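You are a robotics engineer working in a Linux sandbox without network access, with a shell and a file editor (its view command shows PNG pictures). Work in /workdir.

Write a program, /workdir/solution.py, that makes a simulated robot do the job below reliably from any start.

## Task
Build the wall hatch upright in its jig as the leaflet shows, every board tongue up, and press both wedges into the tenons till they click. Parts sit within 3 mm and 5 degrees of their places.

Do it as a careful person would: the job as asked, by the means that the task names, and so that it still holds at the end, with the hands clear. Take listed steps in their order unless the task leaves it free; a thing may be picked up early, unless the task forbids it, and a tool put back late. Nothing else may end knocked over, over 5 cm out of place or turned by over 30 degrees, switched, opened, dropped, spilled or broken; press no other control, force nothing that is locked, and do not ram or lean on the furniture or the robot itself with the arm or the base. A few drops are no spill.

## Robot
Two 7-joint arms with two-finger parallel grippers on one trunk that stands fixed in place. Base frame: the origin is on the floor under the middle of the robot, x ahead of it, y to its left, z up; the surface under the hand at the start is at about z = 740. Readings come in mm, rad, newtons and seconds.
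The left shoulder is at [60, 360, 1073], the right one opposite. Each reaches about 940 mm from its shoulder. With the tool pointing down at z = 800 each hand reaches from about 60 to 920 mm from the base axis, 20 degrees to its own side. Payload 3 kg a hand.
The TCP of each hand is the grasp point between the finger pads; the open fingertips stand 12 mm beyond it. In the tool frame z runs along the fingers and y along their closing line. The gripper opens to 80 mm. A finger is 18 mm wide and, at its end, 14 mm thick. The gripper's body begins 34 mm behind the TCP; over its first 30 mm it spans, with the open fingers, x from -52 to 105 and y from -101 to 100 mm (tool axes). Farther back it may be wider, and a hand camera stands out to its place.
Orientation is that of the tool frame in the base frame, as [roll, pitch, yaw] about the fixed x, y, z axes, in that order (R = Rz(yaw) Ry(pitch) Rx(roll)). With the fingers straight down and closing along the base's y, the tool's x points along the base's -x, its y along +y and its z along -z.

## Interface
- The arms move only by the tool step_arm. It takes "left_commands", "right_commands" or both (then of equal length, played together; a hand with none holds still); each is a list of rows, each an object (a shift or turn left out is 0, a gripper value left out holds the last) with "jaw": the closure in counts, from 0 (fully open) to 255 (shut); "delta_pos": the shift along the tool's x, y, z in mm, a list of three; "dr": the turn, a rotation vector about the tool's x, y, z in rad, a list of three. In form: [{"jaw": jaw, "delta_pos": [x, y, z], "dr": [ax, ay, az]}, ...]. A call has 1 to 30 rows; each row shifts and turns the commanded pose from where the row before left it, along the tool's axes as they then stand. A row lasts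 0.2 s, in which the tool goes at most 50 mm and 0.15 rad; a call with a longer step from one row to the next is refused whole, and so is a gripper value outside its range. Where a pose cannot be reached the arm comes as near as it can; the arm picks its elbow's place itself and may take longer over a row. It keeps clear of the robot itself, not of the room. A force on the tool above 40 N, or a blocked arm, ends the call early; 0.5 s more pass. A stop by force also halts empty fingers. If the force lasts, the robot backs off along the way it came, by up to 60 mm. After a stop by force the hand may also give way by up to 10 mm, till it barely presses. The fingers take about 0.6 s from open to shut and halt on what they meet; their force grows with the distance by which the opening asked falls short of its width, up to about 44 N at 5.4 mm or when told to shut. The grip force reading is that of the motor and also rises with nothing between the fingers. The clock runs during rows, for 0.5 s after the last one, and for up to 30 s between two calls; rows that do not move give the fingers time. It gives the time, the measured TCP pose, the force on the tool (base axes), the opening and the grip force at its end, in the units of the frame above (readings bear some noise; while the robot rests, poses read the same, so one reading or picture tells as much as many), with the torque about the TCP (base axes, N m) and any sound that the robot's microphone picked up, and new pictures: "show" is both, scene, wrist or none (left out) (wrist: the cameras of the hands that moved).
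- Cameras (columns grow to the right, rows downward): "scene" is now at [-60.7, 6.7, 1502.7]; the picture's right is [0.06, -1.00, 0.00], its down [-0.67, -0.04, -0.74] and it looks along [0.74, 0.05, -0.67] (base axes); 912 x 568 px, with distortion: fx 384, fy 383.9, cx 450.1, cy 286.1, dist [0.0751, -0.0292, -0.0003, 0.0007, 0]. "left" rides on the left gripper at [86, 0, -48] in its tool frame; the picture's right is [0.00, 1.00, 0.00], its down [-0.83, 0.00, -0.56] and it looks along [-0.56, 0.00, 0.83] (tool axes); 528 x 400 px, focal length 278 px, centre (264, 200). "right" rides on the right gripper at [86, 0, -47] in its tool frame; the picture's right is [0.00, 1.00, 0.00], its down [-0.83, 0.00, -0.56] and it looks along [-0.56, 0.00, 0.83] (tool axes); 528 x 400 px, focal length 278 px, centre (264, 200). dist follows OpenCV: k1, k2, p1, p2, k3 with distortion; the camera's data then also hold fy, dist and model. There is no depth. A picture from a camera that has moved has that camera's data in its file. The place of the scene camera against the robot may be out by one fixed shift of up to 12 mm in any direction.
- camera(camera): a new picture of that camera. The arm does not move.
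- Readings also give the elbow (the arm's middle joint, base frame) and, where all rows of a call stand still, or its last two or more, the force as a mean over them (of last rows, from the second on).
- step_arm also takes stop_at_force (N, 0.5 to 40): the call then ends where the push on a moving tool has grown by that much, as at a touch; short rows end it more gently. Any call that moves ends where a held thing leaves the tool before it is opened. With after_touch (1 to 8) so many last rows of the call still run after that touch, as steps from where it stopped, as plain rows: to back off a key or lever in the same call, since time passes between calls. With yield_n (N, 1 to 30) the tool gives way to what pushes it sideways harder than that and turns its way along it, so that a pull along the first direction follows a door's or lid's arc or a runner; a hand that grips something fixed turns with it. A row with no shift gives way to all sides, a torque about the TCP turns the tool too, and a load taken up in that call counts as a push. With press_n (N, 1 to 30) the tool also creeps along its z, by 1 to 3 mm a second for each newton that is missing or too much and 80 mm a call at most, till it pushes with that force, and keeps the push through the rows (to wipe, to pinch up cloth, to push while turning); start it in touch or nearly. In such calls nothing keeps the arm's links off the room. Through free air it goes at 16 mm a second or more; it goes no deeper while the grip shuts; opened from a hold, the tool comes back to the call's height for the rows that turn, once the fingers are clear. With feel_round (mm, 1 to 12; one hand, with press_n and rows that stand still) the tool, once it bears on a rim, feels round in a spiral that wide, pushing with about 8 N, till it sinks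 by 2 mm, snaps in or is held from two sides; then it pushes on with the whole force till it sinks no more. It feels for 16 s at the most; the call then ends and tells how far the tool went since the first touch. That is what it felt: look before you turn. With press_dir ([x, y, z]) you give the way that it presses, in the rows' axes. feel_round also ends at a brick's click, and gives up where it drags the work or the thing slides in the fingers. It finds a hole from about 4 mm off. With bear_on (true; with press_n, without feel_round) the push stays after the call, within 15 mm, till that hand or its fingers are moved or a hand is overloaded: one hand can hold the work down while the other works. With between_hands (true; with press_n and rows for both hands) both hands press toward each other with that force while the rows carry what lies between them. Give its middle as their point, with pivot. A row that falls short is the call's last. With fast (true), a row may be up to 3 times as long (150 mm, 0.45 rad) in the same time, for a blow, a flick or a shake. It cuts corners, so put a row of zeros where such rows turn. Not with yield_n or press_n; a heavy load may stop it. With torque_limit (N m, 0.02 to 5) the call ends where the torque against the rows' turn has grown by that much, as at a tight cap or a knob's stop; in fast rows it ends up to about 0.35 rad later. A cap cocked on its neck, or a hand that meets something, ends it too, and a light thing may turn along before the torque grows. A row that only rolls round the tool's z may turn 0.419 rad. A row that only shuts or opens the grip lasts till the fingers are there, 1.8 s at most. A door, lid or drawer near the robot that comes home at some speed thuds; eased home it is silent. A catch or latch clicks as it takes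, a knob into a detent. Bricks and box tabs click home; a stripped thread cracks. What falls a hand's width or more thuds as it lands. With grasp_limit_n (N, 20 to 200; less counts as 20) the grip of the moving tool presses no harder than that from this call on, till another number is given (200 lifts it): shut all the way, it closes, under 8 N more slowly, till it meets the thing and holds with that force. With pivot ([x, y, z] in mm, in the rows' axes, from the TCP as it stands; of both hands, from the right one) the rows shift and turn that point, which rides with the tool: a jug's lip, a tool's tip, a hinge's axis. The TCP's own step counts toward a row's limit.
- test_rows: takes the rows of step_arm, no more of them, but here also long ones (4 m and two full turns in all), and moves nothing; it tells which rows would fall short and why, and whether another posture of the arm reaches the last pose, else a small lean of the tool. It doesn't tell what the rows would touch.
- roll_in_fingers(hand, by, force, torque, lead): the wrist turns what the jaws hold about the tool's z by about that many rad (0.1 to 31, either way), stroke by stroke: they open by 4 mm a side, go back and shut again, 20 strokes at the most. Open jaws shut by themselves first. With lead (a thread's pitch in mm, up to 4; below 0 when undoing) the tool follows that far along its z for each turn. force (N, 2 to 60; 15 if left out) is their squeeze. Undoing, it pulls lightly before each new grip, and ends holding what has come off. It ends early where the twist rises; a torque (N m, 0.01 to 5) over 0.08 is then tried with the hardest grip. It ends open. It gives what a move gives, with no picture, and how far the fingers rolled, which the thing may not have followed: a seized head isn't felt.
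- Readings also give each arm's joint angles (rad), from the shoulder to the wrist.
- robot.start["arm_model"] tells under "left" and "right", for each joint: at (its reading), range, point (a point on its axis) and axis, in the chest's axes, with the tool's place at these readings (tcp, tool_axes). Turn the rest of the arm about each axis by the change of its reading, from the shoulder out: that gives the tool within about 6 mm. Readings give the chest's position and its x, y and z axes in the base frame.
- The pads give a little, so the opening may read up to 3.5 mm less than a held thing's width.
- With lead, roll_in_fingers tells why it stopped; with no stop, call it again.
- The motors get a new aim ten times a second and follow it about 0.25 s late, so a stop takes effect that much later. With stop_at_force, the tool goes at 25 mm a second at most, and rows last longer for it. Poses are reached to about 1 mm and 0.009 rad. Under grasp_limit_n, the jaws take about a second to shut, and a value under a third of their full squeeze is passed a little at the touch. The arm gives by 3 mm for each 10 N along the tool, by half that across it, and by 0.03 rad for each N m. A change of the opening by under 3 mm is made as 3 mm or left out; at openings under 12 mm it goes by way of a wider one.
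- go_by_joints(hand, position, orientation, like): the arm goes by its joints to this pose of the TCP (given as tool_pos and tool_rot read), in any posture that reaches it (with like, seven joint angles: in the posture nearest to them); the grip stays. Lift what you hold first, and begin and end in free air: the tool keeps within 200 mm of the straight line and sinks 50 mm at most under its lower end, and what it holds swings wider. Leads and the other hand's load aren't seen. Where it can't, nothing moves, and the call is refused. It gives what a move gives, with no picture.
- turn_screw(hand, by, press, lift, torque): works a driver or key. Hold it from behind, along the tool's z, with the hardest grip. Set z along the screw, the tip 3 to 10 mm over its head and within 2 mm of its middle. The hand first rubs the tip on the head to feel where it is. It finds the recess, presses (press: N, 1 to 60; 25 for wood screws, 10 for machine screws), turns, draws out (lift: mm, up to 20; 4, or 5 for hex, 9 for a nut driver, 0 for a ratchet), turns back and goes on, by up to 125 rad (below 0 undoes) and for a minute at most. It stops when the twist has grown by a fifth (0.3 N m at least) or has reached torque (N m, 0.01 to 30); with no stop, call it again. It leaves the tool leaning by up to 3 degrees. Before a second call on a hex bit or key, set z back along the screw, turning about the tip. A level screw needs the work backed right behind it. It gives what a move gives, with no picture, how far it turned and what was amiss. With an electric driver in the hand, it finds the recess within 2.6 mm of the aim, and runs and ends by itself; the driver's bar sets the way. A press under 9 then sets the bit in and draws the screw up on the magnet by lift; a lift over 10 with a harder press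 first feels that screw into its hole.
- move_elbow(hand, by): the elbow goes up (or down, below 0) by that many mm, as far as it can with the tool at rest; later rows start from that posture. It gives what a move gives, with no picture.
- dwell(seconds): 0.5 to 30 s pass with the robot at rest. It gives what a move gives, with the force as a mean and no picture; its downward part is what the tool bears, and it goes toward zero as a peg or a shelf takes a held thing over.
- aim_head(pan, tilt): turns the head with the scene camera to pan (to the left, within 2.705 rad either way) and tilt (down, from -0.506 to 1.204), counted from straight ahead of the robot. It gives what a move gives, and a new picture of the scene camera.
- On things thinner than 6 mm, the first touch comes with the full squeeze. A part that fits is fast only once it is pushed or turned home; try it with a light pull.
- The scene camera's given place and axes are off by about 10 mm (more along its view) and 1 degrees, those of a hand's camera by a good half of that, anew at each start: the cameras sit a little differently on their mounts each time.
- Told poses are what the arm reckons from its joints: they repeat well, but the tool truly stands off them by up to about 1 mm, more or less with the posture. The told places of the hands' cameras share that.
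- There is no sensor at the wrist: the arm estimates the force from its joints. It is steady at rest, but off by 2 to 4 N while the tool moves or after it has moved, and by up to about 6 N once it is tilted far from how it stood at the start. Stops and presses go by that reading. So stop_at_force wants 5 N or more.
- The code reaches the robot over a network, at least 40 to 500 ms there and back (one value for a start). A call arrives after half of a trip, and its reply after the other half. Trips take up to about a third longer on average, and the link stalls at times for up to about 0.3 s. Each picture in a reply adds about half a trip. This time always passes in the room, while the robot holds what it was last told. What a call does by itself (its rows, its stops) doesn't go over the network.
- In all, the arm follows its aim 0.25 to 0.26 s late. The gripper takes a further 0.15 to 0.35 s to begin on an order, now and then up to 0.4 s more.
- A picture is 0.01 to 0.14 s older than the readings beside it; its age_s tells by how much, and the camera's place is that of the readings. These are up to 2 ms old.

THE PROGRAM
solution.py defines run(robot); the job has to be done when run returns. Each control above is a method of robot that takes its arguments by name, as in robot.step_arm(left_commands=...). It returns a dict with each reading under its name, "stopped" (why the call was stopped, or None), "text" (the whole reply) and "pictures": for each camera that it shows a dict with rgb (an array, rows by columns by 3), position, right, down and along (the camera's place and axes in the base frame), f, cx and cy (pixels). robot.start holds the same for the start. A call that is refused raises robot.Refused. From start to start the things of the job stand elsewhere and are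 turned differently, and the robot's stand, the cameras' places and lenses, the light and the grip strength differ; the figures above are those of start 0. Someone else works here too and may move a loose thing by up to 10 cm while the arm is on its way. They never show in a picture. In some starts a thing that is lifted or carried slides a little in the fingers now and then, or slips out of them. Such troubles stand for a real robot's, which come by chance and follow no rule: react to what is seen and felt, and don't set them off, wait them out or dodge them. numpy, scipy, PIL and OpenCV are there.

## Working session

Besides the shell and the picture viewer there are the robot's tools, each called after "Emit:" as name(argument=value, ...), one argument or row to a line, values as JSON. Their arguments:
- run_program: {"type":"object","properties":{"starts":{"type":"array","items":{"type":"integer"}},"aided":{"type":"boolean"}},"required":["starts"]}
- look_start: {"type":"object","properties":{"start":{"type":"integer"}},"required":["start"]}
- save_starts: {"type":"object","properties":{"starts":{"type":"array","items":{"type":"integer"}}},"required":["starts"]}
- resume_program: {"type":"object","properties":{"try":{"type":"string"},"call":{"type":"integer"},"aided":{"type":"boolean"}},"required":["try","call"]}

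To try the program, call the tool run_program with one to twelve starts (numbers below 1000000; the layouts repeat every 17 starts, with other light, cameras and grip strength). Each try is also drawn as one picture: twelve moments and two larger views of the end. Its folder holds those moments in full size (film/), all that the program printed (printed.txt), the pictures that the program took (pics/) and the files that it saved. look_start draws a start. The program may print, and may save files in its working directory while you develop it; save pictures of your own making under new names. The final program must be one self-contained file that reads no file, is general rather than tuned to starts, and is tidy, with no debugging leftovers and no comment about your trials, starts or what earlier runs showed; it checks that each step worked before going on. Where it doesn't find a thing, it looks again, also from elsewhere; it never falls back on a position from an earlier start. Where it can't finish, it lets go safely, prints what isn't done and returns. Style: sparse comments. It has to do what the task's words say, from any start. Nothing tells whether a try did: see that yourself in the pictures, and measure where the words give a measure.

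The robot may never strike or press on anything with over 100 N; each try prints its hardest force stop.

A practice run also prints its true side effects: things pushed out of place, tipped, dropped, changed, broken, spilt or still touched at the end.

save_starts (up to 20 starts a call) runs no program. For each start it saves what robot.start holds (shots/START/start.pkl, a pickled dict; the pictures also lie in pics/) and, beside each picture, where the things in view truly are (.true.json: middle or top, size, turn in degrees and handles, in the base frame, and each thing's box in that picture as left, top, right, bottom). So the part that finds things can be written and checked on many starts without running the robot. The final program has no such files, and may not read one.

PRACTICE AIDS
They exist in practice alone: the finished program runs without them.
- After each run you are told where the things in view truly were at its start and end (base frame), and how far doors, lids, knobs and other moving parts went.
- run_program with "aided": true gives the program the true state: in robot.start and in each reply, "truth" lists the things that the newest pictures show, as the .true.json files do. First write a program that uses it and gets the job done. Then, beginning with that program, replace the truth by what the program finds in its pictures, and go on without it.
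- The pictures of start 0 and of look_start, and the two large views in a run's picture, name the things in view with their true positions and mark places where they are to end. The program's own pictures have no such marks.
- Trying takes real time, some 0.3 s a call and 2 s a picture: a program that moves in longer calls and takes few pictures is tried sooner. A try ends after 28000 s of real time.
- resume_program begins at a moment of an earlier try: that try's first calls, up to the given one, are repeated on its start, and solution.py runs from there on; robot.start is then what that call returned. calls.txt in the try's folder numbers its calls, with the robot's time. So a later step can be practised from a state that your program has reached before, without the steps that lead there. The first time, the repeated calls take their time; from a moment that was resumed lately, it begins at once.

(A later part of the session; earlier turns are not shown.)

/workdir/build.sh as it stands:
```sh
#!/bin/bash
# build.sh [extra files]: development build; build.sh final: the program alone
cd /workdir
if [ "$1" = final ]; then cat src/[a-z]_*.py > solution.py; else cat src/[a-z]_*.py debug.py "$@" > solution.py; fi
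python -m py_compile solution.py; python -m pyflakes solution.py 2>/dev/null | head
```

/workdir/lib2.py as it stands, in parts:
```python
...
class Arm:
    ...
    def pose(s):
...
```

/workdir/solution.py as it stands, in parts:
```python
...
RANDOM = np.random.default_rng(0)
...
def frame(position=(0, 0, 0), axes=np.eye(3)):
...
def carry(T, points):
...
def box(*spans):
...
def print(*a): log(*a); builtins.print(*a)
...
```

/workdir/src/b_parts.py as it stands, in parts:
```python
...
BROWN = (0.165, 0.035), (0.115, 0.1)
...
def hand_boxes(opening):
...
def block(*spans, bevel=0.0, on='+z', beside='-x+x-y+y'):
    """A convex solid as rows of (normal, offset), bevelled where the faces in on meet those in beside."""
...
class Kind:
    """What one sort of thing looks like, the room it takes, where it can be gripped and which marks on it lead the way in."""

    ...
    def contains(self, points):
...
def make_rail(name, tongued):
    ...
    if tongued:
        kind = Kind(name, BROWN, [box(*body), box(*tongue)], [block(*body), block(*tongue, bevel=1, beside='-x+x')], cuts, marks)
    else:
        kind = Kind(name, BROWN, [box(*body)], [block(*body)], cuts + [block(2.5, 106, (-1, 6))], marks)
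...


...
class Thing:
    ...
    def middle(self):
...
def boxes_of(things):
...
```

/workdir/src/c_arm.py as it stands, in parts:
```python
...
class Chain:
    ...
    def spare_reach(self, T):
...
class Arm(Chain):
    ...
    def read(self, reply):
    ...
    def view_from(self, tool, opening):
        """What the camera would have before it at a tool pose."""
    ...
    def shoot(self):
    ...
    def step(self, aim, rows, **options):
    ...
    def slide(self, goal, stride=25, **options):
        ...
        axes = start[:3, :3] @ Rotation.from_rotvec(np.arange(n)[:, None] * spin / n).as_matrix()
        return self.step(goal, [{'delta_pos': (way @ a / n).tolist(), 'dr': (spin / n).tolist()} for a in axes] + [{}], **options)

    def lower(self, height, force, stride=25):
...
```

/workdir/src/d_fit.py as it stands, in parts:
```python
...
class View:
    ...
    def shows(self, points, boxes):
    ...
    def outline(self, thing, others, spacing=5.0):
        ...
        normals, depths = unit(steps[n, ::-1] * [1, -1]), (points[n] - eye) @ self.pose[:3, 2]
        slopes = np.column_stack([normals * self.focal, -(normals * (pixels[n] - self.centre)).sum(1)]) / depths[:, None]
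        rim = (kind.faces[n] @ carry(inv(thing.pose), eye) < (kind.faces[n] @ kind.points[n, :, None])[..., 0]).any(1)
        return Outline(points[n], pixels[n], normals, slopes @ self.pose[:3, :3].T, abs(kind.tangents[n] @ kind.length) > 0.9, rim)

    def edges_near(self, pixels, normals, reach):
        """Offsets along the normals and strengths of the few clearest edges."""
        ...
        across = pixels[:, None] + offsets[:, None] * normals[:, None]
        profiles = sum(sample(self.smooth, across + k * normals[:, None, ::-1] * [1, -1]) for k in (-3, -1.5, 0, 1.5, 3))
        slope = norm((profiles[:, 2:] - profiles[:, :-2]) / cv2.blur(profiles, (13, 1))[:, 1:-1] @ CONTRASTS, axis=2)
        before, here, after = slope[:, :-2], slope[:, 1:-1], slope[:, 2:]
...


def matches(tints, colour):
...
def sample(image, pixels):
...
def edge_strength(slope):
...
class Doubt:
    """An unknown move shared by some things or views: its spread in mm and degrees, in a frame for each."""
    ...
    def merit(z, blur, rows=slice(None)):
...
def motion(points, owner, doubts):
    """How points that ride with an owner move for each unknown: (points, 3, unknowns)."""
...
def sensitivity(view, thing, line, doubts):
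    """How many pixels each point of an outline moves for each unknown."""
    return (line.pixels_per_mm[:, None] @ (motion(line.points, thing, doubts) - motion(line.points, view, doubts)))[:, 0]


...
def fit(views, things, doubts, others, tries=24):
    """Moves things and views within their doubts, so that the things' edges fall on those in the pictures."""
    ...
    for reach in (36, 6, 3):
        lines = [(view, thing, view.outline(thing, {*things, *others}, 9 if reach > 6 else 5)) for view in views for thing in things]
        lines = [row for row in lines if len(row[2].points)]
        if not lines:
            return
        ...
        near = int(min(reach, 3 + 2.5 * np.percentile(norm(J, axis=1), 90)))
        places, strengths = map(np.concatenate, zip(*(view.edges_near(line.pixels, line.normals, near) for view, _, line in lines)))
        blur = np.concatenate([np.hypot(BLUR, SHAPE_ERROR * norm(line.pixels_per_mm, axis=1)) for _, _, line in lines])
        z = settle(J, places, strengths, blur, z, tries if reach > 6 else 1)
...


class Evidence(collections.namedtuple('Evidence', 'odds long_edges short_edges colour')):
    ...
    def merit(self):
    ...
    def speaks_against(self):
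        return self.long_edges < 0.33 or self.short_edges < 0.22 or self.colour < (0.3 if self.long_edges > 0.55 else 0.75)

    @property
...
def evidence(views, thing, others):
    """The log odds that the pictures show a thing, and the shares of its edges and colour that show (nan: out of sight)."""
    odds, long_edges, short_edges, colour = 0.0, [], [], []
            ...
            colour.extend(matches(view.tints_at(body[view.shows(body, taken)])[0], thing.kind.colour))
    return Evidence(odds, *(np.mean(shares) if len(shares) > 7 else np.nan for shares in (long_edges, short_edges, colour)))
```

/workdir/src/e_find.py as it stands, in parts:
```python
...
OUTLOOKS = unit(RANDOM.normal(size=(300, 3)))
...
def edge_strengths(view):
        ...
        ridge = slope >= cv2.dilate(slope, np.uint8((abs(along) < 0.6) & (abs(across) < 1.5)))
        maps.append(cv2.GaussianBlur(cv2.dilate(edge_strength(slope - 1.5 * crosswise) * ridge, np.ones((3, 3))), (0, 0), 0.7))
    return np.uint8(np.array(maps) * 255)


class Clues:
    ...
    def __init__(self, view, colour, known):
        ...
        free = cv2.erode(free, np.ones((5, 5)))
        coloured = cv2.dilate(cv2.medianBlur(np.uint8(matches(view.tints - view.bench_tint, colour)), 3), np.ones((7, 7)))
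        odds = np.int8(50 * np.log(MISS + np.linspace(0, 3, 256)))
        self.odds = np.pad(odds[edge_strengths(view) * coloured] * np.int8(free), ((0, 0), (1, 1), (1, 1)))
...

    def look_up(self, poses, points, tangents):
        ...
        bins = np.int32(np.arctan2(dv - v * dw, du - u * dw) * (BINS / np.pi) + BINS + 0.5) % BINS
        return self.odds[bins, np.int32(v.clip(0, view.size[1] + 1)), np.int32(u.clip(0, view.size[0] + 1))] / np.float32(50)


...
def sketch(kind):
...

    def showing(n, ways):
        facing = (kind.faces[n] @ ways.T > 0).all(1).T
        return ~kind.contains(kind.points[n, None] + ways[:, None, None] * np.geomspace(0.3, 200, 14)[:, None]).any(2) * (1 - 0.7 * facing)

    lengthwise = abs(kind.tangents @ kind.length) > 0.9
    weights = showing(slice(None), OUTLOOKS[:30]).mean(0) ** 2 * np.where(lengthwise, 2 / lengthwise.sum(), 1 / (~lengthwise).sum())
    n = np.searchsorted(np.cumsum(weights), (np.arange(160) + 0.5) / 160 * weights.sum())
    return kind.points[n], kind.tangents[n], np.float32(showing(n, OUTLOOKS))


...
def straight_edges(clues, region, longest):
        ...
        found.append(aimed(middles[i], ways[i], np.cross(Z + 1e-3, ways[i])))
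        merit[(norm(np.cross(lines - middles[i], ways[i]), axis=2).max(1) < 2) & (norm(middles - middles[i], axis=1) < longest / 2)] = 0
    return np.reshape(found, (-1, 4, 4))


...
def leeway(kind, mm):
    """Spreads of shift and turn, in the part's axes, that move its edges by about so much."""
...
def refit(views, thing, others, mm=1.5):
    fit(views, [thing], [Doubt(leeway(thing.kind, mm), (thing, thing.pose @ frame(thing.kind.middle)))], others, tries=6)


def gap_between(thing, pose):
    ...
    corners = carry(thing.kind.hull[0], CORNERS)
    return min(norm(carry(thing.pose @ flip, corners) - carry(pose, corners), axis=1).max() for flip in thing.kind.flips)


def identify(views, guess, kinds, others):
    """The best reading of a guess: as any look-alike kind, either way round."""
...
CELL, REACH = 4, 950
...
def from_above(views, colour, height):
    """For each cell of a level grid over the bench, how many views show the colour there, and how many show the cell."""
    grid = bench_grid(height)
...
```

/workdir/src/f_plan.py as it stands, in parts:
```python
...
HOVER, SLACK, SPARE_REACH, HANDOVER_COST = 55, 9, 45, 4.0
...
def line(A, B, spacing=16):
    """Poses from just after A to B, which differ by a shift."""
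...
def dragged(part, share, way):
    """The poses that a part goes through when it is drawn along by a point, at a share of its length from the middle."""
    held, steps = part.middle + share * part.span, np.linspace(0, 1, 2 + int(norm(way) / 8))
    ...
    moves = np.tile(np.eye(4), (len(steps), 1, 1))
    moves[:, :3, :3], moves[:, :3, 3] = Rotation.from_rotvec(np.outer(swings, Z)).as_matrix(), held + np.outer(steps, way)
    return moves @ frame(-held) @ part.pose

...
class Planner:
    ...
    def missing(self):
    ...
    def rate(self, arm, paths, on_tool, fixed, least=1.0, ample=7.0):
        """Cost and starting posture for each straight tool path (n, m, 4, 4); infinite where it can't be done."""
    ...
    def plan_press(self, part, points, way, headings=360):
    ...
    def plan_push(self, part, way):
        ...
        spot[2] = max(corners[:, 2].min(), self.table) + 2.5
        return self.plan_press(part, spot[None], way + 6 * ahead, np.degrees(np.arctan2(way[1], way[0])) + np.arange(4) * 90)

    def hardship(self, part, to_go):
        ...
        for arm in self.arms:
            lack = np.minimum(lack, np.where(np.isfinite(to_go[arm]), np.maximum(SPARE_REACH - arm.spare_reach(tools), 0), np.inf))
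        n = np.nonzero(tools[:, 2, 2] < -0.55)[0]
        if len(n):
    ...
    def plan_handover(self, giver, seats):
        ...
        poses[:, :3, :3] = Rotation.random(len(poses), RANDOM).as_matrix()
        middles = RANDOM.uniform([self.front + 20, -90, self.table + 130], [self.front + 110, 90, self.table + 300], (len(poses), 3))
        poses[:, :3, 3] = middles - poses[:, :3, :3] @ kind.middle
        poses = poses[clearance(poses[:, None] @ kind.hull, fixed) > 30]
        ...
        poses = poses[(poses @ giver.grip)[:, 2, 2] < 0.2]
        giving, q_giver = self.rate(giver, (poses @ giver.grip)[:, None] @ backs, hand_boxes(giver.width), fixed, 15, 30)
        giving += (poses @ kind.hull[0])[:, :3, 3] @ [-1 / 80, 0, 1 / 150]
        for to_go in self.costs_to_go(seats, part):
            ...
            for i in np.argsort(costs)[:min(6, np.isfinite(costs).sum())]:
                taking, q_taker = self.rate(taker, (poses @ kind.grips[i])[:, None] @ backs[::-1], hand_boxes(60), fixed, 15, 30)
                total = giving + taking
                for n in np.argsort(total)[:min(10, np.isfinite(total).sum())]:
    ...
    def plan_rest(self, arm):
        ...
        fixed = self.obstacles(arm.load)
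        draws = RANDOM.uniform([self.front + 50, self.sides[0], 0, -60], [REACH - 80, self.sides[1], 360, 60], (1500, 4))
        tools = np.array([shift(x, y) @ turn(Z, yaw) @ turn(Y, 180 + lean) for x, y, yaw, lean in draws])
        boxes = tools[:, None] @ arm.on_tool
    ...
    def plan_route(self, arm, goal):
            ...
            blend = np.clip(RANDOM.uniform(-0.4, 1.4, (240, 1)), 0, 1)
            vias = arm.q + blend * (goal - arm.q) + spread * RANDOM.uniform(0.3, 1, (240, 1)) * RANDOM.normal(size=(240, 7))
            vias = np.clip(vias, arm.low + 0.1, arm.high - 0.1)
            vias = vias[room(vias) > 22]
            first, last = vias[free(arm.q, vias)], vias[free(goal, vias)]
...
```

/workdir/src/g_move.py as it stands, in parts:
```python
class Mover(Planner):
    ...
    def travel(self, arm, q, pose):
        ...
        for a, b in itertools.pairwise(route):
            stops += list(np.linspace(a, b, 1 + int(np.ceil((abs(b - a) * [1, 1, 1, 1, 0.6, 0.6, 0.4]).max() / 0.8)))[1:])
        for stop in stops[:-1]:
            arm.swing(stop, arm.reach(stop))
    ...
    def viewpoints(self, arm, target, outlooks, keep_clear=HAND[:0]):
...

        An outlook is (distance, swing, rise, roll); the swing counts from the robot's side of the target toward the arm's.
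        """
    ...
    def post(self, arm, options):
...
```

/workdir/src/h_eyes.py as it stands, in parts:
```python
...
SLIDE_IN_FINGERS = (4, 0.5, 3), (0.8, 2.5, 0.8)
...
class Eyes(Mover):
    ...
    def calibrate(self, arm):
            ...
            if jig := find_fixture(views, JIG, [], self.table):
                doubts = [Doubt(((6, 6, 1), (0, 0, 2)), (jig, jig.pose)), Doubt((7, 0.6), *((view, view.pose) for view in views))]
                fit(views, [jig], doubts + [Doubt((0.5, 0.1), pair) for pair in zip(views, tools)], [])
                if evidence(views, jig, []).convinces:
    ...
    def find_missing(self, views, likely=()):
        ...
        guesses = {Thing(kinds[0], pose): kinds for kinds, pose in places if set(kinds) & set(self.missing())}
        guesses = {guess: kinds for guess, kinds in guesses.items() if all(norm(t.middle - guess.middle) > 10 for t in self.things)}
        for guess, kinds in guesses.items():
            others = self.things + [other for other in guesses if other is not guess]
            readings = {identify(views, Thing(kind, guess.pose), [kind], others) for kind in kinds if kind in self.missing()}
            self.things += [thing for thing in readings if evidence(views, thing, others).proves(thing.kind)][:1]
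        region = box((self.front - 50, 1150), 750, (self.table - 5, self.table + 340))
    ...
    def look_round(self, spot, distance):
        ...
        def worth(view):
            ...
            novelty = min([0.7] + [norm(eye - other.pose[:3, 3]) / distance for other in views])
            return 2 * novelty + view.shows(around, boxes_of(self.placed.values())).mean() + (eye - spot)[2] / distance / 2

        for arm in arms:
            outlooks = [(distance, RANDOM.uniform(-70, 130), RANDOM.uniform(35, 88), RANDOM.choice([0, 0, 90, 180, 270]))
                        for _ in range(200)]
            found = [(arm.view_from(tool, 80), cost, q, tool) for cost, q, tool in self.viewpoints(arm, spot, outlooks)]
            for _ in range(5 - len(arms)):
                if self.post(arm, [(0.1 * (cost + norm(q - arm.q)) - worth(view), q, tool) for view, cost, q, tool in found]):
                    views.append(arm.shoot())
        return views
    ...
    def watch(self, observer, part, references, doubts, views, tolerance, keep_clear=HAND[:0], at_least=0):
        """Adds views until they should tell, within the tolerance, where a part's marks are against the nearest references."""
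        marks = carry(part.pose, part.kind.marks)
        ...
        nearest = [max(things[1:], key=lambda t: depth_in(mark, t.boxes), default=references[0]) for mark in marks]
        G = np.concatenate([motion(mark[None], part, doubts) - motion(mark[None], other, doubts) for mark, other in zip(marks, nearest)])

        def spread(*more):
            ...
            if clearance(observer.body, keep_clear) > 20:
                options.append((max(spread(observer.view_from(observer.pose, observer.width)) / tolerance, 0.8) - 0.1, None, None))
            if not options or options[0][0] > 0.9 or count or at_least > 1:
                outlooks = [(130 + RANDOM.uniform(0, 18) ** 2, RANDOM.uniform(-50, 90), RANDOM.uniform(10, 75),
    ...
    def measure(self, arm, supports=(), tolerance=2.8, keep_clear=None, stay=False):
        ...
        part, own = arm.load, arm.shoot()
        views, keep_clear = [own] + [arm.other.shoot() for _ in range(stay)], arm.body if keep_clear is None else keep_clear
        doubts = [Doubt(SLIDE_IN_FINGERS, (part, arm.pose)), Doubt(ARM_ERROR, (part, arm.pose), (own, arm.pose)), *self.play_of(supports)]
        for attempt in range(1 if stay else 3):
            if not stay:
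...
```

```bash
cd /workdir && cat > wrap.py <<'EOF'
def sub(p, *pairs):
    p = 'src/' + p; s = open(p).read()
    for a, b in pairs:
        assert s.count(a) == 1, (p, a, s.count(a))
        s = s.replace(a, b)
    open(p, 'w').write(s)

sub('b_parts.py',
('"""What one sort of thing looks like, the room it takes, where it can be gripped and which marks on it lead the way in."""',
 '"""One sort of thing: its looks, the room it takes, its grips, and the marks on it that lead the way in."""'),
('''        kind = Kind(name, BROWN, [box(*body), box(*tongue)], [block(*body), block(*tongue, bevel=1, beside='-x+x')], cuts, marks)
''','''        solids = [block(*body), block(*tongue, bevel=1, beside='-x+x')]
        kind = Kind(name, BROWN, [box(*body), box(*tongue)], solids, cuts, marks)
'''))
sub('c_arm.py',
('''        return self.step(goal, [{'delta_pos': (way @ a / n).tolist(), 'dr': (spin / n).tolist()} for a in axes] + [{}], **options)
''','''        rows = [{'delta_pos': (way @ a / n).tolist(), 'dr': (spin / n).tolist()} for a in axes]
        return self.step(goal, rows + [{}], **options)
'''))
sub('d_fit.py',
('''        slopes = np.column_stack([normals * self.focal, -(normals * (pixels[n] - self.centre)).sum(1)]) / depths[:, None]
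''','''        slopes = np.column_stack([normals * self.focal, -(normals * (pixels[n] - self.centre)).sum(1)])
        pixels_per_mm = slopes / depths[:, None] @ self.pose[:3, :3].T
'''),
('''normals, slopes @ self.pose[:3, :3].T, abs(kind''', '''normals, pixels_per_mm, abs(kind'''),
('''        profiles = sum(sample(self.smooth, across + k * normals[:, None, ::-1] * [1, -1]) for k in (-3, -1.5, 0, 1.5, 3))
''','''        along = normals[:, None, ::-1] * [1, -1]
        profiles = sum(sample(self.smooth, across + k * along) for k in (-3, -1.5, 0, 1.5, 3))
'''),
('''    return (line.pixels_per_mm[:, None] @ (motion(line.points, thing, doubts) - motion(line.points, view, doubts)))[:, 0]
''','''    moves = motion(line.points, thing, doubts) - motion(line.points, view, doubts)
    return (line.pixels_per_mm[:, None] @ moves)[:, 0]
'''),
('''5)) for view in views for thing in things]
''','''5))
                 for view in views for thing in things]
'''),
('''        places, strengths = map(np.concatenate, zip(*(view.edges_near(line.pixels, line.normals, near) for view, _, line in lines)))
''','''        edges = [view.edges_near(line.pixels, line.normals, near) for view, _, line in lines]
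        places, strengths = map(np.concatenate, zip(*edges))
'''),
('''        return self.long_edges < 0.33 or self.short_edges < 0.22 or self.colour < (0.3 if self.long_edges > 0.55 else 0.75)
''','''        least_colour = 0.3 if self.long_edges > 0.55 else 0.75
        return self.long_edges < 0.33 or self.short_edges < 0.22 or self.colour < least_colour
'''),
('''"""The log odds that the pictures show a thing, and the shares of its edges and colour that show (nan: out of sight)."""''',
 '''"""The log odds that the pictures show a thing, and how much of its edges and colour shows (nan: out of sight)."""'''),
('''    return Evidence(odds, *(np.mean(shares) if len(shares) > 7 else np.nan for shares in (long_edges, short_edges, colour)))
''','''    shares = [np.mean(seen) if len(seen) > 7 else np.nan for seen in (long_edges, short_edges, colour)]
    return Evidence(odds, *shares)
'''))
sub('e_find.py',
('''        maps.append(cv2.GaussianBlur(cv2.dilate(edge_strength(slope - 1.5 * crosswise) * ridge, np.ones((3, 3))), (0, 0), 0.7))
''','''        strength = edge_strength(slope - 1.5 * crosswise) * ridge
        maps.append(cv2.GaussianBlur(cv2.dilate(strength, np.ones((3, 3))), (0, 0), 0.7))
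'''),
('''        coloured = cv2.dilate(cv2.medianBlur(np.uint8(matches(view.tints - view.bench_tint, colour)), 3), np.ones((7, 7)))
''','''        coloured = np.uint8(matches(view.tints - view.bench_tint, colour))
        coloured = cv2.dilate(cv2.medianBlur(coloured, 3), np.ones((7, 7)))
'''),
('''        return self.odds[bins, np.int32(v.clip(0, view.size[1] + 1)), np.int32(u.clip(0, view.size[0] + 1))] / np.float32(50)
''','''        rows, columns = np.int32(v.clip(0, view.size[1] + 1)), np.int32(u.clip(0, view.size[0] + 1))
        return self.odds[bins, rows, columns] / np.float32(50)
'''),
('''        return ~kind.contains(kind.points[n, None] + ways[:, None, None] * np.geomspace(0.3, 200, 14)[:, None]).any(2) * (1 - 0.7 * facing)
''','''        sight_lines = kind.points[n, None] + ways[:, None, None] * np.geomspace(0.3, 200, 14)[:, None]
        return ~kind.contains(sight_lines).any(2) * (1 - 0.7 * facing)
'''),
('''    weights = showing(slice(None), OUTLOOKS[:30]).mean(0) ** 2 * np.where(lengthwise, 2 / lengthwise.sum(), 1 / (~lengthwise).sum())
''','''    weights = showing(slice(None), OUTLOOKS[:30]).mean(0) ** 2
    weights *= np.where(lengthwise, 2 / lengthwise.sum(), 1 / (~lengthwise).sum())
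'''),
('''        merit[(norm(np.cross(lines - middles[i], ways[i]), axis=2).max(1) < 2) & (norm(middles - middles[i], axis=1) < longest / 2)] = 0
''','''        in_line = norm(np.cross(lines - middles[i], ways[i]), axis=2).max(1) < 2
        merit[in_line & (norm(middles - middles[i], axis=1) < longest / 2)] = 0
'''),
('''    fit(views, [thing], [Doubt(leeway(thing.kind, mm), (thing, thing.pose @ frame(thing.kind.middle)))], others, tries=6)
''','''    doubt = Doubt(leeway(thing.kind, mm), (thing, thing.pose @ frame(thing.kind.middle)))
    fit(views, [thing], [doubt], others, tries=6)
'''),
('''    return min(norm(carry(thing.pose @ flip, corners) - carry(pose, corners), axis=1).max() for flip in thing.kind.flips)
''','''    there = carry(pose, corners)
    return min(norm(carry(thing.pose @ flip, corners) - there, axis=1).max() for flip in thing.kind.flips)
'''),
('''"""For each cell of a level grid over the bench, how many views show the colour there, and how many show the cell."""''',
 '''"""For each cell of a level grid over the bench, how many views show the colour there, and how many show it."""'''))
sub('f_plan.py',
('''"""The poses that a part goes through when it is drawn along by a point, at a share of its length from the middle."""''',
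 '''"""The poses of a part that is drawn along by a point, at a share of its length from the middle."""'''),
('''    moves[:, :3, :3], moves[:, :3, 3] = Rotation.from_rotvec(np.outer(swings, Z)).as_matrix(), held + np.outer(steps, way)
''','''    moves[:, :3, :3] = Rotation.from_rotvec(np.outer(swings, Z)).as_matrix()
    moves[:, :3, 3] = held + np.outer(steps, way)
'''),
('''        return self.plan_press(part, spot[None], way + 6 * ahead, np.degrees(np.arctan2(way[1], way[0])) + np.arange(4) * 90)
''','''        headings = np.degrees(np.arctan2(way[1], way[0])) + np.arange(4) * 90
        return self.plan_press(part, spot[None], way + 6 * ahead, headings)
'''),
('''            lack = np.minimum(lack, np.where(np.isfinite(to_go[arm]), np.maximum(SPARE_REACH - arm.spare_reach(tools), 0), np.inf))
''','''            short = np.maximum(SPARE_REACH - arm.spare_reach(tools), 0)
            lack = np.minimum(lack, np.where(np.isfinite(to_go[arm]), short, np.inf))
'''),
('''        middles = RANDOM.uniform([self.front + 20, -90, self.table + 130], [self.front + 110, 90, self.table + 300], (len(poses), 3))
''','''        middles = [self.front, 0, self.table] + RANDOM.uniform([20, -90, 130], [110, 90, 300], (len(poses), 3))
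'''),
('''        giving, q_giver = self.rate(giver, (poses @ giver.grip)[:, None] @ backs, hand_boxes(giver.width), fixed, 15, 30)
''','''        retreats = (poses @ giver.grip)[:, None] @ backs
        giving, q_giver = self.rate(giver, retreats, hand_boxes(giver.width), fixed, 15, 30)
'''),
('''                taking, q_taker = self.rate(taker, (poses @ kind.grips[i])[:, None] @ backs[::-1], hand_boxes(60), fixed, 15, 30)
''','''                approaches = (poses @ kind.grips[i])[:, None] @ backs[::-1]
                taking, q_taker = self.rate(taker, approaches, hand_boxes(60), fixed, 15, 30)
'''),
('''self.sides[0], 0, -60], [REACH - 80''','''self.sides[0], 0, -60],
                               [REACH - 80'''),
('''            vias = arm.q + blend * (goal - arm.q) + spread * RANDOM.uniform(0.3, 1, (240, 1)) * RANDOM.normal(size=(240, 7))
            vias = np.clip(vias, arm.low + 0.1, arm.high - 0.1)
''','''            asides = spread * RANDOM.uniform(0.3, 1, (240, 1)) * RANDOM.normal(size=(240, 7))
            vias = np.clip(arm.q + blend * (goal - arm.q) + asides, arm.low + 0.1, arm.high - 0.1)
'''))
sub('g_move.py',
('''            stops += list(np.linspace(a, b, 1 + int(np.ceil((abs(b - a) * [1, 1, 1, 1, 0.6, 0.6, 0.4]).max() / 0.8)))[1:])
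''','''            legs = int(np.ceil((abs(b - a) * [1, 1, 1, 1, 0.6, 0.6, 0.4]).max() / 0.8))
            stops += list(np.linspace(a, b, 1 + legs)[1:])
'''),
('''the swing counts from the robot's side of the target toward the arm's.''','''the swing counts from the target's near side toward the arm's.'''))
sub('h_eyes.py',
('''(jig, jig.pose)), Doubt((7, 0.6)''','''(jig, jig.pose)),
                          Doubt((7, 0.6)'''),
('''for guess, kinds in guesses.items() if all(norm''','''for guess, kinds in guesses.items()
                   if all(norm'''),
('''            readings = {identify(views, Thing(kind, guess.pose), [kind], others) for kind in kinds if kind in self.missing()}
''','''            readings = [identify(views, Thing(kind, guess.pose), [kind], others)
                        for kind in kinds if kind in self.missing()]
'''),
('''            return 2 * novelty + view.shows(around, boxes_of(self.placed.values())).mean() + (eye - spot)[2] / distance / 2
''','''            shown = view.shows(around, boxes_of(self.placed.values())).mean()
            return 2 * novelty + shown + (eye - spot)[2] / distance / 2
'''),
('''            outlooks = [(distance, RANDOM.uniform(-70, 130), RANDOM.uniform(35, 88), RANDOM.choice([0, 0, 90, 180, 270]))
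                        for _ in range(200)]
''','''            outlooks = [(distance, RANDOM.uniform(-70, 130), RANDOM.uniform(35, 88),
                         RANDOM.choice([0, 0, 90, 180, 270])) for _ in range(200)]
'''),
('''                if self.post(arm, [(0.1 * (cost + norm(q - arm.q)) - worth(view), q, tool) for view, cost, q, tool in found]):
''','''                options = [(0.1 * (cost + norm(q - arm.q)) - worth(view), q, tool) for view, cost, q, tool in found]
                if self.post(arm, options):
'''),
('''"""Adds views until they should tell, within the tolerance, where a part's marks are against the nearest references."""''',
 '''"""Adds views until they should tell well enough where a part's marks are against the nearest references."""'''),
('''other, doubts) for mark, other in zip''','''other, doubts)
                            for mark, other in zip'''),
('''                options.append((max(spread(observer.view_from(observer.pose, observer.width)) / tolerance, 0.8) - 0.1, None, None))
''','''                from_here = observer.view_from(observer.pose, observer.width)
                options.append((max(spread(from_here) / tolerance, 0.8) - 0.1, None, None))
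'''),
('''        views, keep_clear = [own] + [arm.other.shoot() for _ in range(stay)], arm.body if keep_clear is None else keep_clear
        doubts = [Doubt(SLIDE_IN_FINGERS, (part, arm.pose)), Doubt(ARM_ERROR, (part, arm.pose), (own, arm.pose)), *self.play_of(supports)]
''','''        views = [own, arm.other.shoot()] if stay else [own]
        keep_clear = arm.body if keep_clear is None else keep_clear
        doubts = [Doubt(SLIDE_IN_FINGERS, (part, arm.pose)), Doubt(ARM_ERROR, (part, arm.pose), (own, arm.pose)),
                  *self.play_of(supports)]
'''))
EOF
python wrap.py && ./build.sh final && awk 'length>120{print FILENAME":"FNR": "$0}' src/*.py; grep -n "readings = \[identify" -B8 -A6 src/h_eyes.py
python - <<'E'
import ast,collections,re
s=open('/workdir/solution.py').read(); t=ast.parse(s)
uses=collections.Counter()
for n in ast.walk(t):
    if isinstance(n,ast.Name) and isinstance(n.ctx,ast.Load): uses[n.id]+=1
    if isinstance(n,ast.Attribute) and isinstance(n.ctx,ast.Load): uses[n.attr]+=1
defs=set()
for n in ast.walk(t):
    if isinstance(n,(ast.FunctionDef,ast.ClassDef)): defs.add(n.name)
    if isinstance(n,ast.Name) and isinstance(n.ctx,ast.Store): defs.add(n.id)
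    if isinstance(n,ast.Attribute) and isinstance(n.ctx,ast.Store): defs.add(n.attr)
    if isinstance(n,ast.alias): defs.add(n.asname or n.name)
print('unused',[d for d in defs if not uses[d]])
for f in ast.walk(t):
    if isinstance(f,ast.FunctionDef):
        loads={n.id for n in ast.walk(f) if isinstance(n,ast.Name) and isinstance(n.ctx,ast.Load)}
        st={n.id for n in ast.walk(f) if isinstance(n,ast.Name) and isinstance(n.ctx,ast.Store)}|{a.arg for a in f.args.args}
        u=st-loads-{'_','self'}
        if u: print(f.name,u)
import builtins
alld=defs|{a.arg for n in ast.walk(t) if isinstance(n,ast.arguments) for a in n.args+[x for x in (n.vararg,n.kwarg) if x]}|set(dir(builtins))|{n.name for n in ast.walk(t) if isinstance(n,ast.ExceptHandler)}
print('undefined',{n.id for n in ast.walk(t) if isinstance(n,ast.Name)}-alld)
E
```

```text
88-    def find_missing(self, views, likely=()):
89-        """Looks for the missing parts in the places made for them, then anywhere on the bench."""
90-        places = [(kinds, t.pose @ pose) for t in self.things for kinds, pose in NESTS.get(t.kind, ())] + list(likely)
91-        guesses = {Thing(kinds[0], pose): kinds for kinds, pose in places if set(kinds) & set(self.missing())}
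92-        guesses = {guess: kinds for guess, kinds in guesses.items()
93-                   if all(norm(t.middle - guess.middle) > 10 for t in self.things)}
94-        for guess, kinds in guesses.items():
95-            others = self.things + [other for other in guesses if other is not guess]
96:            readings = [identify(views, Thing(kind, guess.pose), [kind], others)
97-                        for kind in kinds if kind in self.missing()]
98-            self.things += [thing for thing in readings if evidence(views, thing, others).proves(thing.kind)][:1]
99-        region = box((self.front - 50, 1150), 750, (self.table - 5, self.table + 340))
100-        while self.missing() and (thing := find_part(views, list(self.missing()), self.things, self.bench, region)):
101-            self.things.append(thing)
102-
unused ['_', 'run']
undefined {'bevel', 'on'}
```

```bash
cd /workdir && ./build.sh && wc -l solution.py
```

```text
2097 solution.py
```

Emit:
run_program(
  starts=[102,103,104,105,106,107,108,109],
)

```text
start 102: the program ran to its end; ended at 1082 s after 580 calls; force stops 0; side effects: none; picture: runs/026_start102/film.png
truly, at the start (base frame, mm): tongued rail middle [807.0, 203.0, 760.0], turned -5.0 degrees; grooved rail middle [801.0, 440.0, 757.0], turned 8.0 degrees; grooved stile middle [786.0, 277.0, 753.0], turned -89.0 degrees; grooved stile middle [835.0, 350.0, 753.0], turned -91.0 degrees; pale hatch board middle [645.0, -305.0, 769.0], turned -90.0 degrees; pale hatch board middle [695.0, -305.0, 769.0], turned -90.0 degrees; pale hatch board middle [795.0, -305.0, 769.0], turned -90.0 degrees; pale hatch board middle [845.0, -305.0, 769.0], turned -90.0 degrees; slotted hatch board middle [745.0, -305.0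, 769.0], turned -90.0 degrees; pale hatch board middle [895.0, -305.0, 769.0], turned -90.0 degrees; tenon wedge middle [660.0, 25.0, 765.0], turned -90.0 degrees; tenon wedge middle [660.0, -25.0, 765.0], turned -90.0 degrees
truly, at the end (base frame, mm): tongued rail middle [785.0, -1.0, 772.0], turned -90.0 degrees; grooved rail middle [785.0, -1.0, 1020.0], turned 90.0 degrees; grooved stile middle [786.0, 111.0, 896.0], turned -90.0 degrees; grooved stile middle [785.0, -113.0, 896.0], turned 90.0 degrees; pale hatch board middle [785.0, -1.0, 843.0], turned 90.0 degrees; pale hatch board middle [785.0, -1.0, 807.0], turned 90.0 degrees; pale hatch board middle [785.0, -1.0, 879.0], turned 90.0 degrees; pale hatch board middle [785.0, -1.0, 915.0], turned -90.0 degrees; slotted hatch board middle [785.0, -1.0, 951.0], turned 90.0 degrees; pale hatch board middle [786.0, -1.0, 987.0], turned -90.0 degrees; tenon wedge middle [786.0, 115.0, 1036.0], turned -90.0 degrees; tenon wedge middle [785.0, -117.0, 1036.0], turned -90.0 degrees
The hatch is built and both wedges have clicked.
calls 579 clock 1081.6 cpu 217 63:grasp:lost tongued rail; 463:insert:lost grooved rail

start 103: the program ran to its end; ended at 1005 s after 566 calls; force stops 0; side effects: none; picture: runs/026_start103/film.png
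truly, at the start (base frame, mm): tongued rail middle [824.0, 213.0, 760.0], turned -3.0 degrees; grooved rail middle [827.0, 440.0, 757.0], turned -16.0 degrees; grooved stile middle [751.0, 277.0, 753.0], turned -90.0 degrees; grooved stile middle [781.0, 338.0, 753.0], turned -86.0 degrees; pale hatch board middle [645.0, -305.0, 769.0], turned -90.0 degrees; pale hatch board middle [695.0, -305.0, 769.0], turned -90.0 degrees; pale hatch board middle [795.0, -305.0, 769.0], turned -90.0 degrees; pale hatch board middle [845.0, -305.0, 769.0], turned -90.0 degrees; slotted hatch board middle [745.0, -305.0, 769.0], turned -90.0 degrees; pale hatch board middle [895.0, -305.0, 769.0], turned -90.0 degrees; tenon wedge middle [660.0, 25.0, 765.0], turned -90.0 degrees; tenon wedge middle [660.0, -25.0, 765.0], turned -90.0 degrees
truly, at the end (base frame, mm): tongued rail middle [785.0, 0.0, 772.0], turned -90.0 degrees; grooved rail middle [785.0, 0.0, 1020.0], turned -90.0 degrees; grooved stile middle [785.0, -112.0, 897.0], turned 90.0 degrees; grooved stile middle [785.0, 112.0, 897.0], turned -90.0 degrees; pale hatch board middle [785.0, 0.0, 843.0], turned 90.0 degrees; pale hatch board middle [785.0, -1.0, 807.0], turned 90.0 degrees; pale hatch board middle [785.0, 0.0, 879.0], turned 90.0 degrees; pale hatch board middle [785.0, 0.0, 915.0], turned -90.0 degrees; slotted hatch board middle [785.0, 0.0, 951.0], turned 90.0 degrees; pale hatch board middle [785.0, 0.0, 987.0], turned -90.0 degrees; tenon wedge middle [785.0, 116.0, 1036.0], turned -90.0 degrees; tenon wedge middle [785.0, -116.0, 1036.0], turned -89.0 degrees
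The hatch is built and both wedges have clicked.
calls 563 clock 1004.7 cpu 236

start 104: the program ran to its end; ended at 1049 s after 535 calls; force stops 0; side effects: none; picture: runs/026_start104/film.png
truly, at the start (base frame, mm): tongued rail middle [792.0, 208.0, 760.0], turned -3.0 degrees; grooved rail middle [812.0, 453.0, 757.0], turned 14.0 degrees; grooved stile middle [785.0, 274.0, 753.0], turned -90.0 degrees; grooved stile middle [832.0, 360.0, 753.0], turned -85.0 degrees; pale hatch board middle [645.0, -305.0, 769.0], turned -90.0 degrees; pale hatch board middle [695.0, -305.0, 769.0], turned -90.0 degrees; pale hatch board middle [795.0, -305.0, 769.0], turned -90.0 degrees; pale hatch board middle [845.0, -305.0, 769.0], turned -90.0 degrees; slotted hatch board middle [745.0, -305.0, 769.0], turned -90.0 degrees; pale hatch board middle [895.0, -305.0, 769.0], turned -90.0 degrees; tenon wedge middle [660.0, 25.0, 765.0], turned -90.0 degrees; tenon wedge middle [660.0, -25.0, 765.0], turned -90.0 degrees
truly, at the end (base frame, mm): tongued rail middle [785.0, -1.0, 772.0], turned -90.0 degrees; grooved rail middle [785.0, -1.0, 1020.0], turned -90.0 degrees; grooved stile middle [785.0, 111.0, 897.0], turned -90.0 degrees; grooved stile middle [785.0, -113.0, 897.0], turned 90.0 degrees; pale hatch board middle [785.0, -1.0, 843.0], turned 90.0 degrees; pale hatch board middle [785.0, -1.0, 807.0], turned 90.0 degrees; pale hatch board middle [785.0, -1.0, 879.0], turned 90.0 degrees; pale hatch board middle [785.0, -1.0, 915.0], turned -90.0 degrees; slotted hatch board middle [785.0, -1.0, 951.0], turned 90.0 degrees; pale hatch board middle [785.0, -1.0, 987.0], turned -90.0 degrees; tenon wedge middle [785.0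, 115.0, 1036.0], turned -90.0 degrees; tenon wedge middle [785.0, -117.0, 1036.0], turned -90.0 degrees
The hatch is built and both wedges have clicked.
calls 534 clock 1048.6 cpu 195

start 105: the program ran to its end; ended at 1320 s after 589 calls; force stops 0; side effects: none; picture: runs/026_start105/film.png
truly, at the start (base frame, mm): tongued rail middle [734.0, 212.0, 760.0], turned -4.0 degrees; grooved rail middle [752.0, 451.0, 757.0], turned -10.0 degrees; grooved stile middle [771.0, 276.0, 753.0], turned -90.0 degrees; grooved stile middle [766.0, 363.0, 753.0], turned -92.0 degrees; pale hatch board middle [645.0, -305.0, 769.0], turned -90.0 degrees; pale hatch board middle [695.0, -305.0, 769.0], turned -90.0 degrees; pale hatch board middle [795.0, -305.0, 769.0], turned -90.0 degrees; pale hatch board middle [845.0, -305.0, 769.0], turned -90.0 degrees; slotted hatch board middle [745.0, -305.0, 769.0], turned -90.0 degrees; pale hatch board middle [895.0, -305.0, 769.0], turned -90.0 degrees; tenon wedge middle [660.0, 25.0, 765.0], turned -90.0 degrees; tenon wedge middle [660.0, -25.0, 765.0], turned -90.0 degrees
truly, at the end (base frame, mm): tongued rail middle [785.0, -1.0, 772.0], turned -90.0 degrees; grooved rail middle [785.0, -1.0, 1020.0], turned -90.0 degrees; grooved stile middle [785.0, -113.0, 896.0], turned 90.0 degrees; grooved stile middle [785.0, 111.0, 896.0], turned -90.0 degrees; pale hatch board middle [785.0, -1.0, 843.0], turned 90.0 degrees; pale hatch board middle [785.0, -1.0, 807.0], turned 90.0 degrees; pale hatch board middle [786.0, 0.0, 879.0], turned 90.0 degrees; pale hatch board middle [786.0, 0.0, 915.0], turned -90.0 degrees; slotted hatch board middle [786.0, 0.0, 951.0], turned 90.0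 degrees; pale hatch board middle [786.0, -1.0, 987.0], turned -90.0 degrees; tenon wedge middle [785.0, 115.0, 1036.0], turned -90.0 degrees; tenon wedge middle [785.0, -117.0, 1036.0], turned -91.0 degrees
The hatch is built and both wedges have clicked.
calls 588 clock 1319.5 cpu 204 435:insert:lost grooved rail

start 106: the program ran to its end; ended at 1067 s after 557 calls; force stops 0; side effects: none; picture: runs/026_start106/film.png
truly, at the start (base frame, mm): tongued rail middle [738.0, 192.0, 760.0], turned 14.0 degrees; grooved rail middle [758.0, 421.0, 757.0], turned 9.0 degrees; grooved stile middle [748.0, 279.0, 753.0], turned -87.0 degrees; grooved stile middle [778.0, 351.0, 753.0], turned -90.0 degrees; pale hatch board middle [645.0, -305.0, 769.0], turned -90.0 degrees; pale hatch board middle [695.0, -305.0, 769.0], turned -90.0 degrees; pale hatch board middle [795.0, -305.0, 769.0], turned -90.0 degrees; pale hatch board middle [845.0, -305.0, 769.0], turned -90.0 degrees; slotted hatch board middle [745.0, -305.0, 769.0], turned -90.0 degrees; pale hatch board middle [895.0, -305.0, 769.0], turned -90.0 degrees; tenon wedge middle [660.0, 25.0, 765.0], turned -90.0 degrees; tenon wedge middle [660.0, -25.0, 765.0], turned -90.0 degrees
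truly, at the end (base frame, mm): tongued rail middle [785.0, 0.0, 772.0], turned -90.0 degrees; grooved rail middle [785.0, -1.0, 1020.0], turned -90.0 degrees; grooved stile middle [785.0, 111.0, 896.0], turned -90.0 degrees; grooved stile middle [785.0, -112.0, 896.0], turned 90.0 degrees; pale hatch board middle [785.0, 0.0, 843.0], turned 90.0 degrees; pale hatch board middle [785.0, 0.0, 807.0], turned 90.0 degrees; pale hatch board middle [785.0, -1.0, 879.0], turned 90.0 degrees; pale hatch board middle [785.0, 0.0, 915.0], turned -90.0 degrees; slotted hatch board middle [785.0, -1.0, 951.0], turned 90.0 degrees; pale hatch board middle [785.0, -1.0, 987.0], turned -90.0 degrees; tenon wedge middle [785.0, 115.0, 1036.0], turned -90.0 degrees; tenon wedge middle [785.0, -116.0, 1036.0], turned -89.0 degrees
The hatch is built and both wedges have clicked.
calls 555 clock 1066.7 cpu 193

start 107: the program ran to its end; ended at 990 s after 558 calls; force stops 0; side effects: none; picture: runs/026_start107/film.png
truly, at the start (base frame, mm): tongued rail middle [794.0, 198.0, 760.0], turned 2.0 degrees; grooved rail middle [735.0, 427.0, 757.0], turned 13.0 degrees; grooved stile middle [780.0, 264.0, 753.0], turned -92.0 degrees; grooved stile middle [781.0, 324.0, 753.0], turned -91.0 degrees; pale hatch board middle [645.0, -305.0, 769.0], turned -90.0 degrees; pale hatch board middle [695.0, -305.0, 769.0], turned -90.0 degrees; pale hatch board middle [795.0, -305.0, 769.0], turned -90.0 degrees; pale hatch board middle [845.0, -305.0, 769.0], turned -90.0 degrees; slotted hatch board middle [745.0, -305.0, 769.0], turned -90.0 degrees; pale hatch board middle [895.0, -305.0, 769.0], turned -90.0 degrees; tenon wedge middle [660.0, 25.0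, 765.0], turned -90.0 degrees; tenon wedge middle [660.0, -25.0, 765.0], turned -90.0 degrees
truly, at the end (base frame, mm): tongued rail middle [785.0, 0.0, 772.0], turned -90.0 degrees; grooved rail middle [785.0, 1.0, 1020.0], turned -90.0 degrees; grooved stile middle [785.0, 113.0, 897.0], turned -90.0 degrees; grooved stile middle [785.0, -112.0, 897.0], turned 90.0 degrees; pale hatch board middle [785.0, 1.0, 843.0], turned 90.0 degrees; pale hatch board middle [785.0, 0.0, 807.0], turned 90.0 degrees; pale hatch board middle [785.0, 1.0, 879.0], turned 90.0 degrees; pale hatch board middle [785.0, 2.0, 915.0], turned -90.0 degrees; slotted hatch board middle [785.0, 2.0, 951.0], turned 90.0 degrees; pale hatch board middle [785.0, 2.0, 987.0], turned -90.0 degrees; tenon wedge middle [785.0, 117.0, 1036.0], turned -91.0 degrees; tenon wedge middle [785.0, -115.0, 1036.0], turned -90.0 degrees
The hatch is built and both wedges have clicked.
calls 558 clock 989.6 cpu 211 121:check_pick:lost stile

start 108: the program ran to its end; ended at 1129 s after 629 calls; force stops 0; side effects: none; picture: runs/026_start108/film.png
truly, at the start (base frame, mm): tongued rail middle [787.0, 224.0, 760.0], turned -1.0 degrees; grooved rail middle [788.0, 427.0, 757.0], turned 8.0 degrees; grooved stile middle [778.0, 281.0, 753.0], turned -92.0 degrees; grooved stile middle [791.0, 354.0, 753.0], turned -87.0 degrees; pale hatch board middle [645.0, -305.0, 769.0], turned -90.0 degrees; pale hatch board middle [695.0, -305.0, 769.0], turned -90.0 degrees; pale hatch board middle [795.0, -305.0, 769.0], turned -90.0 degrees; pale hatch board middle [845.0, -305.0, 769.0], turned -90.0 degrees; slotted hatch board middle [745.0, -305.0, 769.0], turned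 -90.0 degrees; pale hatch board middle [895.0, -305.0, 769.0], turned -90.0 degrees; tenon wedge middle [660.0, 25.0, 765.0], turned -90.0 degrees; tenon wedge middle [660.0, -25.0, 765.0], turned -90.0 degrees
truly, at the end (base frame, mm): tongued rail middle [785.0, 0.0, 772.0], turned -90.0 degrees; grooved rail middle [785.0, 0.0, 1020.0], turned -90.0 degrees; grooved stile middle [785.0, 112.0, 897.0], turned -91.0 degrees; grooved stile middle [785.0, -112.0, 897.0], turned 90.0 degrees; pale hatch board middle [785.0, -1.0, 843.0], turned 90.0 degrees; pale hatch board middle [785.0, 0.0, 807.0], turned 90.0 degrees; pale hatch board middle [785.0, 0.0, 879.0], turned 90.0 degrees; pale hatch board middle [785.0, -1.0, 915.0], turned -90.0 degrees; slotted hatch board middle [785.0, -1.0, 951.0], turned -90.0 degrees; pale hatch board middle [785.0, -1.0, 987.0], turned -90.0 degrees; tenon wedge middle [785.0, 116.0, 1036.0], turned -90.0 degrees; tenon wedge middle [785.0, -116.0, 1036.0], turned -89.0 degrees
The hatch is built and both wedges have clicked.
calls 628 clock 1128.7 cpu 220 78:feel tongued rail; 123:grasp:lost stile; 345:insert:lost slotted board; 371:hand_over:lost slotted board; 514:feel grooved rail

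start 109: the program ran to its end; ended at 1033 s after 543 calls; force stops 0; side effects: none; picture: runs/026_start109/film.png
truly, at the start (base frame, mm): tongued rail middle [742.0, 194.0, 760.0], turned 1.0 degrees; grooved rail middle [736.0, 414.0, 757.0], turned 8.0 degrees; grooved stile middle [822.0, 261.0, 753.0], turned -95.0 degrees; grooved stile middle [761.0, 345.0, 753.0], turned -89.0 degrees; pale hatch board middle [645.0, -305.0, 769.0], turned -90.0 degrees; pale hatch board middle [695.0, -305.0, 769.0], turned -90.0 degrees; pale hatch board middle [795.0, -305.0, 769.0], turned -90.0 degrees; pale hatch board middle [845.0, -305.0, 769.0], turned -90.0 degrees; slotted hatch board middle [745.0, -305.0, 769.0], turned -90.0 degrees; pale hatch board middle [895.0, -305.0, 769.0], turned -90.0 degrees; tenon wedge middle [660.0, 25.0, 765.0], turned -90.0 degrees; tenon wedge middle [660.0, -25.0, 765.0], turned -90.0 degrees
truly, at the end (base frame, mm): tongued rail middle [785.0, 0.0, 772.0], turned -90.0 degrees; grooved rail middle [785.0, 0.0, 1020.0], turned -90.0 degrees; grooved stile middle [785.0, -113.0, 897.0], turned 90.0 degrees; grooved stile middle [786.0, 112.0, 897.0], turned -90.0 degrees; pale hatch board middle [786.0, -1.0, 843.0], turned 90.0 degrees; pale hatch board middle [786.0, 0.0, 807.0], turned 90.0 degrees; pale hatch board middle [786.0, -1.0, 879.0], turned 90.0 degrees; pale hatch board middle [786.0, -1.0, 915.0], turned -90.0 degrees; slotted hatch board middle [786.0, -1.0, 951.0], turned 90.0 degrees; pale hatch board middle [786.0, -1.0, 987.0], turned -90.0 degrees; tenon wedge middle [786.0, 116.0, 1036.0], turned -90.0 degrees; tenon wedge middle [785.0, -116.0, 1036.0], turned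 -90.0 degrees
The hatch is built and both wedges have clicked.
calls 541 clock 1032.5 cpu 195 79:feel tongued rail
```

```bash
cd /workdir && ls runs | tail -9 && ls shots | head -30 && ls runs/026_start108/film
```

```text
025_start14
026_start102
026_start103
026_start104
026_start105
026_start106
026_start107
026_start108
026_start109
0
1
10
11
12
13
14
15
16
2
3
4
5
6
7
8
9
00_0s.png
01_38s.png
02_74s.png
03_140s.png
04_198s.png
05_274s.png
06_380s.png
07_530s.png
08_742s.png
09_870s.png
10_1018s.png
11_1129s.png
```

View /workdir/runs/026_start108/film.png

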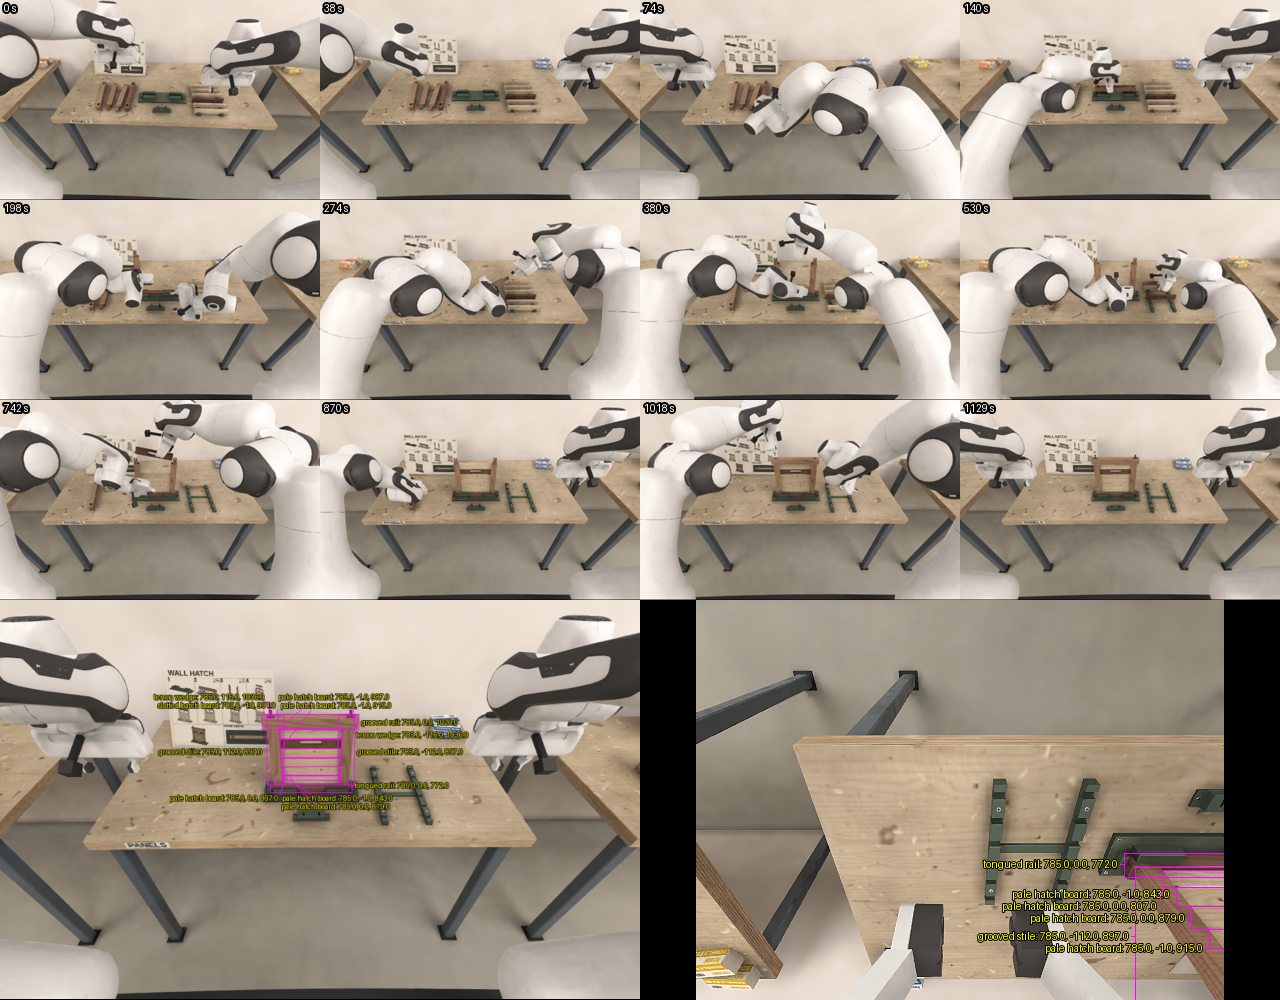

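```bash
cd /workdir && export OMP_NUM_THREADS=1 OPENBLAS_NUM_THREADS=1 && cat mem.txt | head -20; python - <<'E'
import cv2,glob,numpy as np
tiles=[]
for r in sorted(glob.glob('runs/026*')+glob.glob('runs/024*')):
    f=sorted(glob.glob(r+'/film/11_*'))[0]; im=cv2.imread(f)
    h,w=im.shape[:2]
    c=im[int(h*.13):int(h*.40),int(w*.2):int(w*.48)]
    c=cv2.resize(c,(480,288),interpolation=cv2.INTER_CUBIC); cv2.putText(c,r[5:],(4,14),0,.5,(0,0,255),1); tiles.append(c)
print(h,w)
cv2.imwrite('v/leaflets.png',np.vstack([np.hstack(tiles[i:i+4]) for i in range(0,16,4)]))
E
```

```text
20:16:01 0 0
20:16:16 0 0
20:16:31 0 0
20:16:46 0 0
20:17:01 12 472.216 111.492
20:17:16 12 499.228 120.876
20:17:31 24 1050.8 157.16
20:17:46 24 1154.87 158.756
20:18:01 24 1314.15 158.756
20:18:16 24 1365.41 182.652
20:18:31 24 1419.42 183.18
20:18:46 24 1645.71 229.956
20:19:02 24 2109.6 352.184
20:19:17 24 2365.26 353.676
20:19:32 24 2420.28 353.676
20:19:47 24 2692.68 353.676
20:20:02 24 2873.74 353.676
20:20:17 24 2876.62 353.676
20:20:32 24 2876.62 353.676
20:20:47 24 2876.62 353.676
400 640
```

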